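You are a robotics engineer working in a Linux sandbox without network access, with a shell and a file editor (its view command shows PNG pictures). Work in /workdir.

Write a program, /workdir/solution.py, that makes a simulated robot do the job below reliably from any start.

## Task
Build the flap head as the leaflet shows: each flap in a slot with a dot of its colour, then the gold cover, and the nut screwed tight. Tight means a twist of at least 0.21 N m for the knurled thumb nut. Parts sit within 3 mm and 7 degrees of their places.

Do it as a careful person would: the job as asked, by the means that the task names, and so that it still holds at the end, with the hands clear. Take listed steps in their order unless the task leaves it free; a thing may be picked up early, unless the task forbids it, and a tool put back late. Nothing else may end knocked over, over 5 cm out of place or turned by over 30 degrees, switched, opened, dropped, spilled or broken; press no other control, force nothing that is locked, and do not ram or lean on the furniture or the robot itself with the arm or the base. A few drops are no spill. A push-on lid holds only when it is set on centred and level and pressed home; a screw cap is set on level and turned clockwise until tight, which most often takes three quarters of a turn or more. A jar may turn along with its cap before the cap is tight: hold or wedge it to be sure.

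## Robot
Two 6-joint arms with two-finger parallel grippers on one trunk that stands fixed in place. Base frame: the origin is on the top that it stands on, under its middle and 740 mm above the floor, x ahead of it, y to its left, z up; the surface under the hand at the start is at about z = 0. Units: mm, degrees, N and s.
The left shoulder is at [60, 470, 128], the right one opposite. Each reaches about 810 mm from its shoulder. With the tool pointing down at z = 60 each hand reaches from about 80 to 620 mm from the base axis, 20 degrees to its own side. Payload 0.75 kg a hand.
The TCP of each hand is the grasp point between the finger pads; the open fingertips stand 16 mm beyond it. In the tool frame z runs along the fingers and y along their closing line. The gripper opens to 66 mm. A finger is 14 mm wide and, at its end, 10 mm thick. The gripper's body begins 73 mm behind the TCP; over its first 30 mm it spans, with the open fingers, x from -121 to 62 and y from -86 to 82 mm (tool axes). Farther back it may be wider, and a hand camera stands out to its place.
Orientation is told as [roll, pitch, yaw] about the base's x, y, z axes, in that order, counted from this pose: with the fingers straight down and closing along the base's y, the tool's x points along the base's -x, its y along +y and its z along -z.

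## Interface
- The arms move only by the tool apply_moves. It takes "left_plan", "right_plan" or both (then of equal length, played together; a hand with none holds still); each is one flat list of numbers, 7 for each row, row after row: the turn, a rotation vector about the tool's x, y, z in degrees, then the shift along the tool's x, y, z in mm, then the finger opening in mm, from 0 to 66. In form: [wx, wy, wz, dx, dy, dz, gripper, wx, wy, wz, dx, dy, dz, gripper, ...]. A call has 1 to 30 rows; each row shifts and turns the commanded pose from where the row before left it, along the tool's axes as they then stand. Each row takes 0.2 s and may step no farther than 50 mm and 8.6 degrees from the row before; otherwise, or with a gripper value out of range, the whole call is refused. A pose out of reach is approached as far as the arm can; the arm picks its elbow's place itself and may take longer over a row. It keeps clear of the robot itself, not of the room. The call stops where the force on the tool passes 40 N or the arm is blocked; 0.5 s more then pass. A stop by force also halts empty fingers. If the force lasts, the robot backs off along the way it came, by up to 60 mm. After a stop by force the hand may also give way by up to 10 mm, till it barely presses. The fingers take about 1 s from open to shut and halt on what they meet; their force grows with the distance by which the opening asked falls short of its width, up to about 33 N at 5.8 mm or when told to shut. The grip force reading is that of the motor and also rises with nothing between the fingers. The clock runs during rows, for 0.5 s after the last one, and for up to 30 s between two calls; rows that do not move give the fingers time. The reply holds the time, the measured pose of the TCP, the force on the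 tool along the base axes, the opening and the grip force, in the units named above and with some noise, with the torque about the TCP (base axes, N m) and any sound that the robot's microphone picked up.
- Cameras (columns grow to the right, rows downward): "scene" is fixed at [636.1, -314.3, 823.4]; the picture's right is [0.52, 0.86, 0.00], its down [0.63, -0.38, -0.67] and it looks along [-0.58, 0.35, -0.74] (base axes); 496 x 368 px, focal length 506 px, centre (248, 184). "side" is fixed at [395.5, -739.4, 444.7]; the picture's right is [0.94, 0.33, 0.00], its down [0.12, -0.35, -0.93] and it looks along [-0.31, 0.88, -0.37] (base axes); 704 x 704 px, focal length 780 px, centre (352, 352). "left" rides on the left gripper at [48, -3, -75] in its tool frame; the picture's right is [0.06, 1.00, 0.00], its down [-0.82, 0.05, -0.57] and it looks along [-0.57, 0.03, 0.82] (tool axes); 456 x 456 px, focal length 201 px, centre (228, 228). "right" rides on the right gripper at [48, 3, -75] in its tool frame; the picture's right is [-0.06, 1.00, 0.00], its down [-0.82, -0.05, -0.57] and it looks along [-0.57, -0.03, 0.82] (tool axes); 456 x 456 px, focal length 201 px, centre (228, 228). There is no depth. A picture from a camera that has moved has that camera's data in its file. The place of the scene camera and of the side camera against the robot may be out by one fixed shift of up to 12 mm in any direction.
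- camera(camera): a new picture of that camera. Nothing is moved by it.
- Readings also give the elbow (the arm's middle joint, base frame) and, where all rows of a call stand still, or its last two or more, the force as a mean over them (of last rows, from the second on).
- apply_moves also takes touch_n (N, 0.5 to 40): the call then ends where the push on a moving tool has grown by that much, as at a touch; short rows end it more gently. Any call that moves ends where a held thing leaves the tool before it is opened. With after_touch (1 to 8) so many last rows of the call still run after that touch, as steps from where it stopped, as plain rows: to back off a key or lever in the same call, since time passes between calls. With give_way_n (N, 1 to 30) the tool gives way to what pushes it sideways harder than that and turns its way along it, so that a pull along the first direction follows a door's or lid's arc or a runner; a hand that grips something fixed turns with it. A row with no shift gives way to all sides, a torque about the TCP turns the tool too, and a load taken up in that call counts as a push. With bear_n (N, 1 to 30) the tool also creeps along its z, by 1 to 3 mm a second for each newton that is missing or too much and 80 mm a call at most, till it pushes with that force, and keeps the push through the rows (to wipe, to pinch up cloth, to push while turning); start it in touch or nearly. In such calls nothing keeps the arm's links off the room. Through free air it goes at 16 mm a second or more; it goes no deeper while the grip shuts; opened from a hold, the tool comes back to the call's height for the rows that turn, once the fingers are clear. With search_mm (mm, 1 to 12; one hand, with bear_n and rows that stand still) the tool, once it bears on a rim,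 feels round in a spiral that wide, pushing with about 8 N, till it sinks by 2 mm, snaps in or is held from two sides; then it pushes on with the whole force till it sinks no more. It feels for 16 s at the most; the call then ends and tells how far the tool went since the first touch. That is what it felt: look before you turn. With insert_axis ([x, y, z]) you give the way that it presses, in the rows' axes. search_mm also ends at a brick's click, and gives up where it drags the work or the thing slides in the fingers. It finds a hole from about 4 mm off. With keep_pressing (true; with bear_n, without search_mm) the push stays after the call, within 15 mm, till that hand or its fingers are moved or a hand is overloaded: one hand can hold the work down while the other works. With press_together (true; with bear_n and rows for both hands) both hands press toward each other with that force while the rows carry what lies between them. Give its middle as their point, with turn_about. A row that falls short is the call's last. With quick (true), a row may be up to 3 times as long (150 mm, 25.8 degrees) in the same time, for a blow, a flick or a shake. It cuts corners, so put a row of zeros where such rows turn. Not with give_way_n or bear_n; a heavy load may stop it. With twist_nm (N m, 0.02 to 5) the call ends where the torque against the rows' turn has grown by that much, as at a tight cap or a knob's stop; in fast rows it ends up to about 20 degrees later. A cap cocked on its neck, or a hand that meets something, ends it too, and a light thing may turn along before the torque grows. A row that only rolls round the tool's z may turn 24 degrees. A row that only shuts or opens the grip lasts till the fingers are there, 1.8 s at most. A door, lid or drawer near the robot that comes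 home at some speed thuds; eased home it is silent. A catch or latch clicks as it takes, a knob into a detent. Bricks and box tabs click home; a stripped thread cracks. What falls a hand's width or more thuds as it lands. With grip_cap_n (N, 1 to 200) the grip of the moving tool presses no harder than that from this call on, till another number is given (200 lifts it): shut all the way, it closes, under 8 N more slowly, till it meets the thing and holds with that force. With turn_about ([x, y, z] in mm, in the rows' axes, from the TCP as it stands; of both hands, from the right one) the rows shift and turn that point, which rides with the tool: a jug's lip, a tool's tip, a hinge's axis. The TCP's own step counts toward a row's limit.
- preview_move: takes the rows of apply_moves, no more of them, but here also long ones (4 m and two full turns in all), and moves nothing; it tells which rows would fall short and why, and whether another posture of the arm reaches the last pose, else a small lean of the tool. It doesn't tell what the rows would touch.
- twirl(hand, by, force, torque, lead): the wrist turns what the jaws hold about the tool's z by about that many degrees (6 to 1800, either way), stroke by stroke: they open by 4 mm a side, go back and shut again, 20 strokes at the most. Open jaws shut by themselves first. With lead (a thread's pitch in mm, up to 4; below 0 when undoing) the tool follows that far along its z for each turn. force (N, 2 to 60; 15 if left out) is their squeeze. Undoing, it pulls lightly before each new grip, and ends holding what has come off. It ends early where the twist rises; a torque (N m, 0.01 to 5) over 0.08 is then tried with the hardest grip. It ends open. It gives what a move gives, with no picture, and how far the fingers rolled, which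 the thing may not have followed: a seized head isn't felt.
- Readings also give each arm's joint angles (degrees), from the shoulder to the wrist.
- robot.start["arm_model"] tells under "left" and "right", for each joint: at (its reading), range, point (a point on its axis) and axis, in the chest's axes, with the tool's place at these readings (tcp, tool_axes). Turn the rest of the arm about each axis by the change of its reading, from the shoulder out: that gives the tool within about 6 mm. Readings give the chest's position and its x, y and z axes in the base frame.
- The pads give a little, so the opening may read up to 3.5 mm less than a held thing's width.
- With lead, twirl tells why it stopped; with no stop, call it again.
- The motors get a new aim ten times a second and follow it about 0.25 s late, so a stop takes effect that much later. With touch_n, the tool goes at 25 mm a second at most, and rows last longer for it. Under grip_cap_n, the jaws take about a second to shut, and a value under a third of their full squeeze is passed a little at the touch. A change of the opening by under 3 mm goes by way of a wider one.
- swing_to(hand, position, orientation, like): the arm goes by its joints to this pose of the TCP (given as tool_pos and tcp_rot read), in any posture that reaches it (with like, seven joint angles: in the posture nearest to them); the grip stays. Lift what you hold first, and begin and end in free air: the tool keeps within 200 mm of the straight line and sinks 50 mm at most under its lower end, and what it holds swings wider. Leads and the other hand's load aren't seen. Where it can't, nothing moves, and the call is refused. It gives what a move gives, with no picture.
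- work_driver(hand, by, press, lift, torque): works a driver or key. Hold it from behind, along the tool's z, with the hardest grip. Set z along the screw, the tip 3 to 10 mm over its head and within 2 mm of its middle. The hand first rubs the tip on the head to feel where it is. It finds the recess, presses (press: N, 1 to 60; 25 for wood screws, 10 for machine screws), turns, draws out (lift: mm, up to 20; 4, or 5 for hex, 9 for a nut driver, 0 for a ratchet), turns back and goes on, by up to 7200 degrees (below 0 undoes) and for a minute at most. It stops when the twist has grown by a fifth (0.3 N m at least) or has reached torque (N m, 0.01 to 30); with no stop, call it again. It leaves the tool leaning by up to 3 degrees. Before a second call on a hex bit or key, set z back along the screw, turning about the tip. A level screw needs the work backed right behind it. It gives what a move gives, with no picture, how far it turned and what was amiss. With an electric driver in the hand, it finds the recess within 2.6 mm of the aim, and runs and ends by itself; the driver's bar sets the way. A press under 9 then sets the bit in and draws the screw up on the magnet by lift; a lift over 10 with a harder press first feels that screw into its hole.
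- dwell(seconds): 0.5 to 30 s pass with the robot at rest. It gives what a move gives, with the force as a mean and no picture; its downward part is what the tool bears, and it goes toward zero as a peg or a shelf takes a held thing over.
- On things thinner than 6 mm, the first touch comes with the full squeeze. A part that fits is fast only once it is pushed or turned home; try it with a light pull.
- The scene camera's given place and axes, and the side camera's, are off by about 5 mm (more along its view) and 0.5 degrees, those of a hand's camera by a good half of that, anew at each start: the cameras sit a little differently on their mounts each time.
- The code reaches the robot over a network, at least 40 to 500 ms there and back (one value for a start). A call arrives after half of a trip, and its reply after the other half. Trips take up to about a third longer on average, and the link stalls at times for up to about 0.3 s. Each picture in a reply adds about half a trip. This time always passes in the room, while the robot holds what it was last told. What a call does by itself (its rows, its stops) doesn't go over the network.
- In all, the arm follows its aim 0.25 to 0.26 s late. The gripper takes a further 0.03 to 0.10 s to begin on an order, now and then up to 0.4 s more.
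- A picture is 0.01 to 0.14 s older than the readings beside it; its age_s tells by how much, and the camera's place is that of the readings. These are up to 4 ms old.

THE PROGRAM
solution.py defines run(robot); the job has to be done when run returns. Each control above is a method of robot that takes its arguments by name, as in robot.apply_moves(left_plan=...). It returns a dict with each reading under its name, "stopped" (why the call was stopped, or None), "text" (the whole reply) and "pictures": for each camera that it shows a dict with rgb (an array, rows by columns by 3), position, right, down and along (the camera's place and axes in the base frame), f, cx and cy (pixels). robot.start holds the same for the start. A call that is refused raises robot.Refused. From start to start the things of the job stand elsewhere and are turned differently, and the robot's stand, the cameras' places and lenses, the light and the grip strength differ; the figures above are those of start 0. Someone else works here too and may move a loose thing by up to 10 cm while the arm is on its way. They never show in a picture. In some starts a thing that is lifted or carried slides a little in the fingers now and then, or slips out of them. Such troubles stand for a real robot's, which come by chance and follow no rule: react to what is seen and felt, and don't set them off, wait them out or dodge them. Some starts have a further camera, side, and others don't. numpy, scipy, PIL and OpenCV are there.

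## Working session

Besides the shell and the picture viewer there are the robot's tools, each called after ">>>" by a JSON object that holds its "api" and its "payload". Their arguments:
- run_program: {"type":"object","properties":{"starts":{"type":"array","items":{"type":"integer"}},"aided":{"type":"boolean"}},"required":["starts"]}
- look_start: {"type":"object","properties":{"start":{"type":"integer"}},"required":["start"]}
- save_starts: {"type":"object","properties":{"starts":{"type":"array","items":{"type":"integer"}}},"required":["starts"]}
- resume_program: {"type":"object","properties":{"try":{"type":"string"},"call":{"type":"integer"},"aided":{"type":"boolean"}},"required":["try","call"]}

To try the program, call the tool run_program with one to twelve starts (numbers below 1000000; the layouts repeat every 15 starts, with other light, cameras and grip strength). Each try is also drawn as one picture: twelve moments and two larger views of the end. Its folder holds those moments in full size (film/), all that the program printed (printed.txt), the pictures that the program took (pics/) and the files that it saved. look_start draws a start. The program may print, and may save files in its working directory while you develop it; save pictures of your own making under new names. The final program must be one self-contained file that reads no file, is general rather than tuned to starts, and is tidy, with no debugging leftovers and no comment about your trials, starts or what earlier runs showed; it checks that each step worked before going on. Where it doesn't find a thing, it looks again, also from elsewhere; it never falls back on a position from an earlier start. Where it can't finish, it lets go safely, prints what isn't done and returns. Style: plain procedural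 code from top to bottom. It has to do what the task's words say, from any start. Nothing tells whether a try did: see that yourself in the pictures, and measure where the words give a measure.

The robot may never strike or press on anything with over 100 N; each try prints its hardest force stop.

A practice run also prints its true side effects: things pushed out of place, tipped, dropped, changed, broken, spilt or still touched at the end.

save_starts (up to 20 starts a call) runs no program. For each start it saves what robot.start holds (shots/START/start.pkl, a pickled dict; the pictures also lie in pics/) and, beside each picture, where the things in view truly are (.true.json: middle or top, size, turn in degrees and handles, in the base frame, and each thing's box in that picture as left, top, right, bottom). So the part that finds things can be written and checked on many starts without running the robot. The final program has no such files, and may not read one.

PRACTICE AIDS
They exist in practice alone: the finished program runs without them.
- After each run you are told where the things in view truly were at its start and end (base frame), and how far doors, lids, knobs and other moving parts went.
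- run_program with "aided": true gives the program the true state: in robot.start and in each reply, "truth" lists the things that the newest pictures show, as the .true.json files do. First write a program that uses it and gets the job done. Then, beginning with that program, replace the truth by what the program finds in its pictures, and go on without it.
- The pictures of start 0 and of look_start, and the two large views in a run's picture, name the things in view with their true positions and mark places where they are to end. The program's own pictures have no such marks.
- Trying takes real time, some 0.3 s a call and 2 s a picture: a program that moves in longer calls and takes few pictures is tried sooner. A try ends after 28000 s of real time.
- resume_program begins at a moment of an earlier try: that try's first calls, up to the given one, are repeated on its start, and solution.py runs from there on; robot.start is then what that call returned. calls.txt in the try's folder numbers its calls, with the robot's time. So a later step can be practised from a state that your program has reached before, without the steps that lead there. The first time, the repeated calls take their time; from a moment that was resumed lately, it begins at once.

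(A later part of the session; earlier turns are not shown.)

```bash
cd /workdir; cat tmp/dev.py; cat tmp/ed.py; cat tmp/r.py; cat tmp/lib.py; ls tmp; ls tmp/src_026; diff tmp/src_026/75_handling.py src/75_handling.py | head -250
```

```text
import pickle
np.set_printoptions(precision=2,suppress=True,linewidth=170)
VIEWS=[]
LOG=open('log.txt','w')
def log(*a,**k): print(*a,file=LOG,flush=True,**k)
_look=look
def look(arm):
    v=_look(arm)
    VIEWS.append({'rgb':v['rgb'].clip(0,255).astype(np.uint8),**{k:v[k] for k in ('camera','f','centre','fingers','hidden_by')},'tool':arm['pose'],'hub':arm['hub'],'gap':arm['gap'],'name':arm['name'],'joints':arm['joints'],'fits':[],'clock':arm['reply']['clock']})
    v['n']=len(VIEWS)-1
    log('      [view %d t=%.0f]'%(v['n'],arm['reply']['clock']),end='')
    return v
_see_held=see_held
def see_held(arm,view,part,held):
    r=_see_held(arm,view,part,held)
    VIEWS[view['n']]['fits'].append(('held',None if r is None else arm['pose']@r,part['outline'],part['solids']))
    return r
_fit_hub=fit_hub
def fit_hub(job,view,guess,*a):
    r=_fit_hub(job,view,guess,*a)
    VIEWS[view['n']]['fits'].append(('hub',r[0],list(job['filled']),job['covered']))
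    return r
_see_again=see_again
def see_again(view,thing):
    r=_see_again(view,thing)
    VIEWS[view['n']]['fits'].append(('again',thing['pose'],thing['part']['outline'],thing['part']['solids']))
    return r
def dump(): pickle.dump(VIEWS,open('views.pkl','wb'))
_run=run
def run(robot):
    try: _run(robot)
    finally: dump()
def edit(p,*pairs):
    p='/workdir/src/'+p
    s=open(p).read()
    for a,b in pairs:
        if isinstance(a,tuple):
            i=s.index(a[0]);j=s.index(a[1],i) if a[1] else len(s); s=s[:i]+b+s[j:]
        else:
            assert a in s,(p,a); s=s.replace(a,b)
    open(p,'w').write(s)
import sys,glob,re
def nums(s): return [float(x) for x in re.findall(r'-?\d+\.?\d*(?:e-?\d+)?',s)]
for f in sorted(glob.glob(f'/workdir/runs/{sys.argv[1]}_*/log.txt')):
    out=[];cur=None;grip=None;plain=0
    def flush():
        global cur,plain
        if cur is None: return
        head,toks=cur
        if all(t in('L','H','i','ok','v','-') for t in toks) and toks.count('L')<=3 and toks.count('H')<=2: plain+=1
        else: out.append(head+' '+' '.join(toks).replace('v v','vv').replace('v v','vv').replace(', ',','))
    cur=('start',[])
    for l in open(f):
        v=re.findall(r'\[view (\d+)',l);v='#'+v[-1] if v else '';l=re.sub(r' *\[view \d+ t=\d+\]','',l).strip();w=l.split();T=cur[1]
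        if not w: continue
        n=nums(l)
        if w[0] in('SLOT','FETCH'): flush();cur=(f'{w[0][0]}{w[1]} c={l.split("cost")[1].split()[0]}:',[])
        elif w[0]=='pick':
            if n[0]<0.66: T.append(f'p{n[0]}{v}')
        elif w[0]=='gap': grip=n[1]
        elif w[0]=='held':
            if 'None' in l: T.append(f'HELDFAIL{v} gap{n[-1]}')
            elif max(map(abs,n[:3]))>4 or max(map(abs,n[3:6]))>3: T.append(f'slid{v}{n[:6]}')
        elif w[0]=='hub':
            if n[0]<0.7: T.append(f'h{n[0]}{v}')
            if len(n)>12 and (max(map(abs,n[7:10]))>4 or max(map(abs,n[10:13]))>3): T.append(f'slid{v}{n[7:13]}')
        elif w[0]=='land': T.append('L')
        elif w[0] in('short','lower'): pass
        elif w[0]=='hover': T.append('v')
        elif w[0]=='rim': T.append(f'rim{v}{n[:3]}')
        elif w[0]=='in':
            T.append('INFAIL'+v if 'None' in l else 'i' if n[2]<-1.5 and max(map(abs,n[3:6]))<4 else f'in{v}{n}')
        elif w[0]=='home': T.append('H' if n[2]<3 else f'H{n[2]}')
        elif w[0]=='sits': T.append('ok' if n[0]>0.55 and abs(n[3])<2.5 and abs(n[1])+abs(n[2])<2.5 and 'True' in l else f'sits{v}{n[:4]}{w[-1]}')
        elif w[0]=='seek':
            if l.endswith('[]'): T.append('-')
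            elif 'lying' in l or 'on its' in l: T.append('ODD'+v)
        elif w[0] in('stroke','turned','bearings','free'): pass
        elif w[0]=='tight':
            if n[1]<0.33: T.append(f'TIGHT{n[1]:.2f}')
        elif l.startswith('fix aim'):
            s=l[15:]
            if s!='None' and 'twist' not in s and 'torque' not in s: T.append('['+re.sub(r'stopped in row \d+ \(\w+ hand\): ','',s)[:28]+']')
        else: T.append('|'+l[:90]+v)
    flush()
    print('==',f.split('/')[-2],'grip',grip,'plain',plain)
    for o in out: print('  ',o[:int(sys.argv[2]) if len(sys.argv)>2 else 330])
import glob,pickle,json,time
for _f in sorted(glob.glob('/workdir/src/[0-9]*.py')): exec(compile(open(_f).read(),_f,'exec'))
np.set_printoptions(precision=2,suppress=True,linewidth=170)
from u import save,grid
def overlay(view,items,k=2,gamma=1):
    im=cv2.resize((255*(view['rgb']/255)**gamma).astype(np.uint8),None,fx=k,fy=k,interpolation=cv2.INTER_CUBIC)
    for pose,outline,solids in items:
        e=outline[visible(view,pose,outline[:,:3],solids)]
        for u,v in pixels_of(view,carry(pose,e[:,:3])): cv2.circle(im,(int((u*k-.5)*16),int((v*k-.5)*16)),12,(255,255,0),-1,cv2.LINE_AA,4)
    return im
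build.sh
c1.py
c5.py
c6.py
c7.py
cal.py
cal2.pkl
cal2.py
cal3.pkl
cal3.py
calviews.pkl
dev.py
e.py
ed.py
f1.py
f2.py
g1.py
g2.py
h1.py
h2.py
hubviews.pkl
k1.py
k2.py
k3.py
k4.py
k5.py
k6.py
lib.py
m.py
m2.py
m3.py
obs.pkl
old_80_flaps.py
p1.py
r.py
r.sh
scenes.png
show.py
sides.png
src_026
t.py
t1.py
t2.py
th.py
tl.py
tl2.py
u.py
v1.py
v2.py
v3.py
v4.py
x1.py
x2.py
x3.py
x4.py
x5.py
x6.py
x7.py
xlib.py
z.png
z1.png
10_geometry.py
20_models.py
30_vision.py
40_finding.py
50_arms.py
60_motion.py
70_survey.py
75_handling.py
80_flaps.py
85_cover_nut.py
90_run.py
5c5,7
< SLIPS = [(tip, dx, dz) for tip in (0, 6, -6, 12, -12, 18, 25) for dx, dz in ((0, 0), (0, -4), (0, -8), (0, 4), (-4, 0), (4, 0))]
---
> SLIPS = [(tip, dx, dz) for tip in (0, 6, -6, 12, -12, 18, 25)
>          for dx, dz in ((0, 0), (0, -4), (0, -8), (0, 4), (-4, 0), (4, 0))]
> FINGERTIP = np.array([(-2.5, 0, 17.2), (6.8, 0, 17.2)])
26,34c28,52
< def middle_of(thing):
<     return carry(thing["pose"], thing["part"]["middle"])
< 
< 
< def levelled(thing):
<     """A thing's pose as it rests exactly in its stance, about its middle."""
<     tilt = STANCES[thing["stance"]][0]
<     flat = thing["pose"] @ inv(tilt)
<     return shift(*middle_of(thing)) @ rz(heading(flat[:, 0])) @ tilt @ shift(*-thing["part"]["middle"])
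---
> def low_grasp(yaw, lean):
>     """The tool's pose over the place that a low thing rests on, with the fingertips just short of that level."""
>     pose = tool_at((0, 0, 0), yaw, lean) @ shift(-1, 0, -11)
>     return shift(0, 0, 2.5 - carry(pose, FINGERTIP)[:, 2].min()) @ pose
> 
> 
> def best_low_grasp(job, arm, thing, yaws, opening):
>     """The cost and the grasp at which the fingers reach round a low thing and keep off the hub and all else."""
>     place, fingers, options = footing(thing), finger_balls(opening), []
>     slope = (thing["pose"] @ inv(STANCES[thing["stance"]]))[:3, 2]
>     for yaw in yaws:
>         for lean in (0, 15, -15, 30, -30, 45):
>             pose = place @ low_grasp(yaw, lean)
>             balls = np.vstack([carry(pose @ shift(0, 0, -back), fingers[:, :3]) for back in (0, 25)])
>             spare = (to_hub(arm, balls) - np.tile(fingers[:, 3], 2)).min()
>             hard = max(hardship(arm, [pose, shift(0, 0, 60) @ pose @ shift(0, 0, -40)], opening),
>                        np.exp(-(spare + 3) / 4))
>             crowded = (space_round(arm, balls[[0, 4]]) < 3).sum()
>             failed = sum(norm(as_step(inv(other) @ pose)) < 25 for other in job["failed"])
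>             away = wrap(heading(-pose[:, 0]) - heading(pose[:3, 3] - SHOULDERS[arm["name"]]))
>             options.append((hard + 0.1 * crowded + 0.3 * failed + 2 * abs(slope @ pose[:3, 1]) + abs(lean) / 100
>                             + (away / 400) ** 2, hard, yaw, lean))
>     log("   low grasp", np.round(min(options), 2))
>     _, hard, yaw, lean = min(options)
>     return hard, low_grasp(yaw, lean)
46,48c64,69
<     if part is COVER or part is NUT:
<         return find_round(view, part)
<     return find_flaps(view, part["kind"], seated_bodies(job, arm))
---
>     if part["kind"] in NAMES:
>         return find_flaps(view, part["kind"], seated_bodies(job, arm))
>     on_flaps = [thing for thing in find_round(view, part, HUB_TOP)
>                 if 20 < norm(middle_of(thing)[:2] - arm["hub"][:2, 3]) < 70]
>     return on_flaps or find_round(view, part, 0)
> 
49a71,72
> def seek(job, part, attempt):
>     """Looks for loose parts of a kind, with one hand after the other and each attempt from elsewhere.
51,53c74,76
< def seek(job, part):
<     """Looks for loose parts of a kind, with one hand after the other. Returns an arm and what it found."""
<     for chosen in (slice(0, 2), slice(2, None)):
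---
>     Returns an arm and what it found.
>     """
>     for chosen in ((0, 1), (2, 3, 4)):
56,60c79,81
<             rise(arm, 135)
<             for pose in survey_poses(arm)[chosen]:
<                 travel(arm, pose)
<                 things = find_part(job, arm, look(arm), part)
<                 things = [thing for thing in things if arm["side"] * middle_of(thing)[1] > -20]
---
>             for index in chosen:
>                 view = survey(arm, np.roll(survey_poses(arm), -attempt, 0)[index], index == 0)
>                 things = [thing for thing in find_part(job, arm, view, part) if arm["side"] * middle_of(thing)[1] > -20]
86,87c107,108
< def holds(arm, width):
<     return -5 < arm["gap"] - width < 3
---
> def holds(arm, part):
>     return -5 < arm["gap"] - part["width"] < 3
92,98c113,115
<     part = thing["part"]
<     spread = np.r_[np.abs(STANCES[thing["stance"]][0][:3, :3].T @ [1, 1, 3]), 3, 3, 3]
<     pose, share = fit_nearby(view, thing["pose"], part["outline"], part["solids"], spread, part["middle"],
<                              levelled(thing))
<     log("   pick", round(share, 2), as_step(inv(thing["pose"]) @ pose))
<     if share > 0.55:
<         thing["pose"] = pose
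---
>     before = thing["pose"]
>     share = refit(view, thing)
>     log("   pick", round(share, 2), as_step(inv(before) @ thing["pose"]))
102,108c119,124
< def pick(job, arm, thing, grasp, opening, width):
<     """Picks a thing up, watching it on the way down. Returns its pose on the tool, or None."""
<     part = thing["part"]
<     arm["grip"] = opening
<     travel(arm, shift(0, 0, 85) @ levelled(thing) @ grasp)
<     for up, within in ((50, 8), (26, 3), (0, 1.5)):
<         settle(arm, shift(0, 0, up) @ levelled(thing) @ grasp, within)
---
> def approach(job, arm, thing, grasp, way):
>     """Brings the open fingers round a thing from this side, watching it; tells whether they got there."""
>     travel(arm, shift(*(50 * way * [1, 1, 0] + [0, 0, 85])) @ footing(thing) @ grasp)
>     for back, within in ((50, 8), (26, 3), (0, 1.5)):
>         if not settle(arm, shift(*(back * way)) @ footing(thing) @ grasp, within):
>             return False
110,130c126,162
<         seen = see_again(view, thing)
<         if not seen and up == 50:
<             for other in find_part(job, arm, view, part):
<                 aside = middle_of(other) - middle_of(thing)
<                 if not seen and other["stance"] == thing["stance"] and norm(aside) < 40:
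<                     thing["pose"] = shift(*aside) @ thing["pose"] if part is COVER or part is NUT else other["pose"]
<                     settle(arm, shift(0, 0, up) @ levelled(thing) @ grasp, within)
<                     seen = see_again(look(arm), thing)
<         if not seen:
<             rise(arm, 125)
<             return None
<     held = inv(arm["pose"]) @ thing["pose"]
<     set_grip(arm, 0, 2)
<     log("   gap", arm["gap"], arm["reply"][arm["name"] + "_grasp_force"], as_step(grasp @ held))
<     rise(arm, 125)
<     centred = shift(0, -carry(held, part["middle"])[1], 0) @ held
<     seen = see_held(arm, look(arm), part, centred) if holds(arm, width) else None
<     log("   held", None if seen is None else as_step(inv(centred) @ seen), arm["gap"])
<     if seen is None:
<         put_down(arm, None)
<     return seen
---
>         if see_again(view, thing):
>             continue
>         near = [other for other in find_part(job, arm, view, thing["part"])
>                 if other["stance"] == thing["stance"] and norm(middle_of(other) - middle_of(thing)) < 40]
>         if back < 50 or not near:
>             return False
>         thing["pose"] = near[0]["pose"]
>         if abs(wrap(heading(-arm["pose"][:, 0]) - heading(-(footing(thing) @ grasp)[:, 0]))) > 25:
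>             return False
>         if not settle(arm, shift(*(back * way)) @ footing(thing) @ grasp, within) or not see_again(look(arm), thing):
>             return False
>     return True
> 
> 
> def pick(job, arm, thing, grasp, opening):
>     """Picks a thing up, with the grasp given over its footing. Returns its pose on the tool, or None.
> 
>     An upright flap is drawn straight up; a low thing is gripped as deep as the surface under it allows.
>     """
>     low = thing["stance"] == "lying" or thing["part"]["kind"] not in NAMES
>     way = -(footing(thing) @ grasp)[:3, 2] if low else np.array([0, 0, 1.0])
>     arm["grip"], held = opening, None
>     if approach(job, arm, thing, grasp, way):
>         if low:
>             lower(arm, 4.5)
>         held = inv(arm["pose"]) @ thing["pose"]
>         set_grip(arm, 0, 2)
>         log("   gap", arm["gap"], arm["reply"][arm["name"] + "_grasp_force"], as_step(inv(STANCES[thing["stance"]]) @ grasp @ held), arm["pose"][2, 3])
>     outward = (arm["pose"] - arm["hub"])[:3, 3] * [1, 1, 0]
>     if norm(outward) < 100 and arm["pose"][2, 3] < HUB_TOP:
>         glide(arm, shift(*(outward * (105 / norm(outward) - 1) + [0, 0, 8])) @ arm["pose"])
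>     rise(arm, max(125, arm["pose"][2, 3] + 40))
>     if held is not None and 5 < arm["gap"] < opening - 3:
>         return shift(0, -carry(held, thing["part"]["centre"])[1], 0) @ held
>     job["failed"].append(footing(thing) @ grasp)
>     set_grip(arm, WIDE_OPEN, 4)
>     return None
134,140c166,173
<     """The piece of bare bench, with a yaw, at which these poses of the tool are easiest; and how hard they are."""
<     best = np.inf, None
<     for pose in survey_poses(arm)[::-1]:
<         travel(arm, pose)
<         spots = [spot for spot in bare_bench(look(arm), 42) if within_work(spot) and arm["side"] * spot[1] > 0]
<         spots.sort(key=lambda spot: norm(spot[:2] - [200, arm["side"] * 210]))
<         for rank, spot in enumerate(spots[:600:75]):
---
>     """The nearest piece of bare bench, with a yaw, over which the tool can well take these poses; or None."""
>     best, here = (np.inf, None), arm["pose"][:3, 3]
>     for pose in [None] + survey_poses(arm):
>         if pose is not None:
>             survey(arm, pose, False)
>         spots = [spot for spot in BENCH_CELLS[::8, ::8][arm["space"][::8, ::8] > 44]
>                  if within_work(spot) and arm["side"] * spot[1] > 0]
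>         for spot in sorted(spots, key=lambda spot: norm(spot - here))[::1 + len(spots) // 14]:
143,144c176,178
<                 poses = [shift(0, 0, up) @ place @ grasp for grasp in grasps for up in (0, 100)]
<                 best = min(best, (hardship(arm, poses, WIDE_OPEN) + 0.01 * rank, place), key=lambda option: option[0])
---
>                 poses = [shift(0, 0, up) @ place @ grasp for grasp in grasps for up in (0, 90)]
>                 best = min(best, (hardship(arm, poses, WIDE_OPEN) + norm(spot - here) / 2000, place),
>                            key=lambda option: option[0])
148c182,193
<     return best
---
>     return best[1] if best[0] < 1.5 else None
> 
> 
> def set_down(arm, pose):
>     """Takes the tool to a pose at which what it holds rests on the bench, lets go and draws back."""
>     log("PUT DOWN", pose[:3, 3])
>     if norm(as_step(inv(placed(pose, [*pose[:2, 3], arm["pose"][2, 3]])) @ arm["pose"])) > 20:
>         travel(arm, shift(0, 0, 100) @ pose)
>     settle(arm, shift(0, 0, 20) @ pose, 3)
>     lower(arm, 24)
>     set_grip(arm, WIDE_OPEN, 4)
>     rise(arm, 125)
152c197
<     """Stands what the hand holds on bare bench; held is its pose on the tool, or None if that is not known."""
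---
>     """Stands what the hand holds on bare bench; held is its pose on the tool, as far as that is known."""
154,156c199,200
<     if arm["grip"] < 1 and arm["gap"] > 2:
<         grasp = tool_at((0, 0, 22), 0) if held is None or inv(held)[2, 2] > -0.85 else inv(held)
<         place = free_place(arm, [grasp])[1]
---
>     if arm["gap"] > 5:
>         place = free_place(arm, [inv(held)])
158,162c202,203
<             place = placed(arm["pose"] @ inv(grasp), [*arm["pose"][:2, 3], 0])
<         log("PUT DOWN", place[:3, 3], held is None)
<         travel(arm, shift(0, 0, 100) @ place @ grasp)
<         settle(arm, shift(0, 0, 45) @ place @ grasp, 3)
<         glide(arm, shift(0, 0, -3) @ place @ grasp, False, 4, touch_n=12)
---
>             place = placed(arm["pose"] @ held, [200, arm["side"] * 320, 0])
>         set_down(arm, place @ inv(held))
164d204
<     rise(arm, 125)
170c210
<         if not holds(arm, part["width"]):
---
>         if not holds(arm, part):
191c231
< def has_entered(arm, held, mouth, depth):
---
> def has_entered(arm, part, held, mouth, depth):
194c234
<     return miss[2] < -depth and norm(miss[:2]) < 3.5
---
>     return holds(arm, part) and miss[2] < -depth and norm(miss[:2]) < 3.5
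206c246
<     Returns its pose on the tool, or None if that is no longer known, and whether it went in.
---
>     Returns its last known pose on the tool and whether it went in.
208,212c248,252
<     trim = np.zeros(6)
<     if held is not None:
<         trim = 0.7 * hover(arm, arm["hub"] @ mouth @ inv(held), 12, trim)
<         held = see_both(job, arm, part, held)
<     for attempt, outward in enumerate((0, 0, 0.6, -0.6, 0, 0.3, -0.3)):
```

View /workdir/start0/pics/000_scene.png

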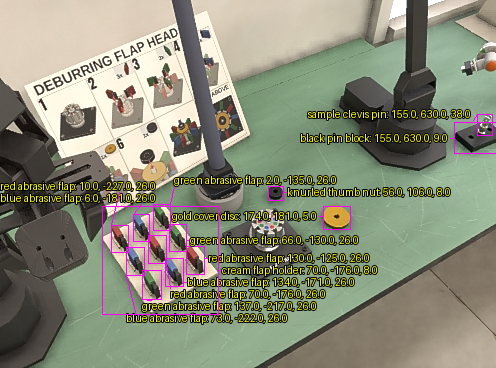

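```bash
cd /workdir; for d in runs/026_*; do echo "== $d"; grep -h "sits" $d/log.txt | sed 's/ *\[view [0-9]* t=[0-9]*\]//' | tail -4; done; echo; grep -h -A12 "FETCH" runs/026_*/log.txt | grep -E "held|FETCH" | sed 's/ *\[view [0-9]* t=[0-9]*\]//' | paste - - | cut -c1-170
```

```text
== runs/026_start24
   sits 1.0 [-0.08  0.02  0.18] [-0. -0. -0.] True
   sits 0.83 [ 0.3  -0.   -0.07] [ 0.  0. -0.] True
   sits 0.92 [ 0.23  0.25 -0.25] [ 0. -0.  0.] True
   sits 0.82 [ 0.43  0.06 -0.21] [-0.  0.  0.] True
== runs/026_start39
   sits 0.8 [0.19 0.06 0.31] [-0. -0.  0.] True
   sits 0.8 [-0.48  0.16 -1.72] [ 0. -0.  0.] True
   sits 0.68 [-0.41 -0.16 -0.78] [-0. -0.  0.] True
   sits 0.61 [-0.12  0.21 -0.43] [ 0. -0.  0.] True
== runs/026_start41
   sits 0.84 [-0.08  0.3  -0.34] [-0.  0. -0.] True
   sits 0.88 [-0.36  0.54 -0.32] [ 0. -0.  0.] True
   sits 0.79 [-0.06  0.12 -0.78] [-0. -0. -0.] True
   sits 0.61 [ 0.06  0.33 -0.27] [-0. -0. -0.] True
== runs/026_start43
   sits 0.86 [0.1  0.25 0.2 ] [ 0.  0. -0.] True
   sits 0.87 [-0.61  0.25 -0.75] [0. 0. 0.] True
   sits 0.63 [-0.7   0.18 -0.59] [-0.  0.  0.] True
   sits 0.72 [ 0.37  0.16 -0.57] [ 0. -0.  0.] True
== runs/026_start45
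   sits 0.87 [0.19 0.34 0.31] [-0. -0.  0.] True
   sits 0.87 [-0.6   0.22 -0.52] [-0. -0.  0.] True
   sits 0.66 [-0.46  0.22 -0.74] [ 0. -0. -0.] True
   sits 0.62 [ 0.5   0.16 -0.88] [ 0.  0. -0.] True
== runs/026_start46
   sits 0.78 [ 0.09  0.58 -0.12] [0. 0. 0.] True
   sits 0.86 [-0.31 -0.1  -0.48] [-0.  0. -0.] True
   sits 0.67 [-0.21 -0.19 -0.13] [-0.  0.  0.] True
   sits 0.55 [ 0.03  0.27 -0.37] [-0. -0.  0.] True
== runs/026_start47
   sits 0.85 [-0.27 -0.17  0.18] [ 0. -0.  0.] True
   sits 0.78 [-0.08  0.26 -1.05] [0. 0. 0.] True
   sits 0.66 [ 0.01  0.02 -1.65] [-0. -0. -0.] True
   sits 0.67 [-0.07  0.31 -0.55] [ 0. -0. -0.] True
== runs/026_start49
   sits 0.81 [0.31 0.68 0.16] [ 0.  0. -0.] True
   sits 0.9 [-0.77 -0.22 -0.04] [-0. -0.  0.] True
   sits 0.61 [-0.31  0.19 -0.71] [-0. -0. -0.] True
   sits 0.54 [ 0.19  0.14 -0.23] [ 0.  0. -0.] True
== runs/026_start52
   sits 0.71 [-0.24  0.53  0.27] [-0.  0. -0.] True
   sits 0.81 [ 0.04  0.41 -0.46] [ 0. -0.  0.] True
   sits 0.82 [-0.23  0.04 -1.24] [ 0. -0.  0.] True
   sits 0.68 [-0.12  0.3  -0.89] [0. 0. 0.] True
== runs/026_start53
   sits 0.74 [0.54 0.09 0.43] [ 0. -0. -0.] True
   sits 0.72 [-0.49  0.05 -1.75] [-0. -0.  0.] True
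   sits 0.69 [-0.69 -0.11 -0.78] [-0.  0. -0.] True
   sits 0.59 [ 0.    0.04 -0.49] [ 0. -0. -0.] True
== runs/026_start55
   sits 0.85 [ 0.91 -0.01  0.42] [-0.  0. -0.] True
   sits 0.68 [-0.51 -0.14 -1.72] [-0.  0. -0.] True
   sits 0.63 [-0.65 -0.06 -0.7 ] [-0.  0. -0.] True
   sits 0.46 [-0.03  0.09 -0.76] [ 0.25 -1.01  0.  ] True
== runs/026_start57
   sits 0.86 [-0.01 -0.01  0.22] [-0.  0.  0.] True
   sits 0.89 [-0.33  0.49 -0.81] [ 0.  0. -0.] True
   sits 0.72 [-0.68 -0.   -0.94] [ 0. -0. -0.] True
   sits 0.6 [-0.16  0.29 -0.3 ] [-0.  0.  0.] True

FETCH cover [113.1  293.87   5.11] cost 0.0	FETCH cover [178.49 353.35   3.3 ] cost 0.0
   held [ 0.01 -2.23 -0.01  0.36  0.03 -5.07] 52.3	   fix aim after: stopped in row 9 (left hand): the held thing left the tool; the commanded pose is now the measured on
FETCH cover [173.02 133.77  10.68] cost 0.41	FETCH cover [173.03 134.22  10.38] cost 0.41
FETCH cover [173.07 133.98  10.1 ] cost 0.41	   held None 0.0
FETCH cover [173.11 134.12   9.87] cost 0.41	FETCH cover [112.7  292.09   7.01] cost 0.0
   held [-0.07 -1.32 -0.    0.44 -0.03 -0.2 ] 52.5	FETCH nut [ 75.75 219.6   13.5 ] cost 0.01
   held [ 0.05 -0.59 -0.    1.21  0.03  0.82] 31.0	FETCH cover [297.72 183.99   4.53] cost 0.01
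   held [ 0.06 -0.4   0.    0.28 -0.   -0.07] 54.4	FETCH nut [111.94 240.46  13.7 ] cost 0.01
   held [ 0.04  0.64  0.01 -0.3  -0.02  0.1 ] 30.8	FETCH cover [188.82 141.84   4.69] cost 0.02
   held [-0.14 -0.37 -0.01  0.13 -0.02 -0.11] 55.0	FETCH nut [ 92.08 201.18  14.13] cost 0.0
   held [ 0.13  0.69  0.02 -0.02 -0.04  0.31] 31.1	FETCH cover [171.58 181.41   3.22] cost 0.01
   fix aim after: stopped in row 7 (left hand): the held thing left the tool; the commanded pose is now the measured one	   held None 0.0
FETCH cover [173.36 185.63   3.43] cost 0.01	   held [-0.01 -0.84  0.01  0.61 -0.04 -0.41] 53.7
FETCH nut [ 58.46 102.83  13.85] cost 0.03	   held [ 0.02  0.06  0.01  0.89 -0.04 -0.09] 30.9
FETCH cover [227.44 249.79   6.8 ] cost 0.0	   held [ 0.16 -0.31  0.01  0.38 -0.01 -0.29] 53.9
FETCH nut [ 41.36 212.48  12.55] cost 0.0	   held [-0.07  1.25  0.02  0.01 -0.09  0.61] 29.9
FETCH cover [263.48 126.85   7.29] cost 0.01	   held [-0.07 -0.5   0.01 -0.   -0.06 -0.2 ] 52.3
FETCH nut [144.64 211.18  14.31] cost 0.0	   held [-0.02  0.03  0.   -0.09 -0.02  0.16] 31.0
FETCH cover [134.9  199.62   3.99] cost 0.01	   held [-0.22 -0.52  0.01  0.03 -0.08 -0.24] 54.3
FETCH nut [ 19.42 209.47  12.58] cost 0.0	FETCH nut [ 34.72 286.51  13.43] cost 0.0
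   held [ 0.06  0.68  0.03  0.2  -0.1   0.61] 29.6	FETCH cover [   4.91 -251.85    2.92] cost 0.01
   held [-0.24 -0.99 -0.01  1.58 -0.12  1.07] 52.8	FETCH nut [ 147.82 -247.73   13.  ] cost 0.0
   held [-0.11  0.11 -0.02 -0.19  0.03  0.35] 30.0	FETCH cover [246.78 273.19   5.46] cost 0.0
   held [ 0.36  1.86  0.   -0.08 -0.05  0.28] 54.5	FETCH nut [124.69 296.86  14.02] cost 0.0
   held [ 0.02  0.37  0.02  0.04 -0.08  0.24] 31.0	FETCH cover [ 73.59 296.42   7.43] cost 0.0
   fix aim after: stopped in row 7 (left hand): the held thing left the tool; the commanded pose is now the measured one	   held None 0.3
FETCH cover [ 76.64 297.77   7.39] cost 0.0	   held [-0.1  -1.74  0.    0.43 -0.05 -0.04] 54.4
FETCH nut [ 30.31 167.07  12.53] cost 0.06	   held [-0.2   0.22  0.01  0.47 -0.11 -0.27] 29.8
FETCH cover [246.26 236.48   4.33] cost 0.0	   held [-0.16 -0.2   0.01 -0.29 -0.09  0.25] 55.1
FETCH nut [131.9  239.17  13.81] cost 0.0	   held [ 0.08  0.84  0.02 -0.59 -0.05  0.67] 31.0
```

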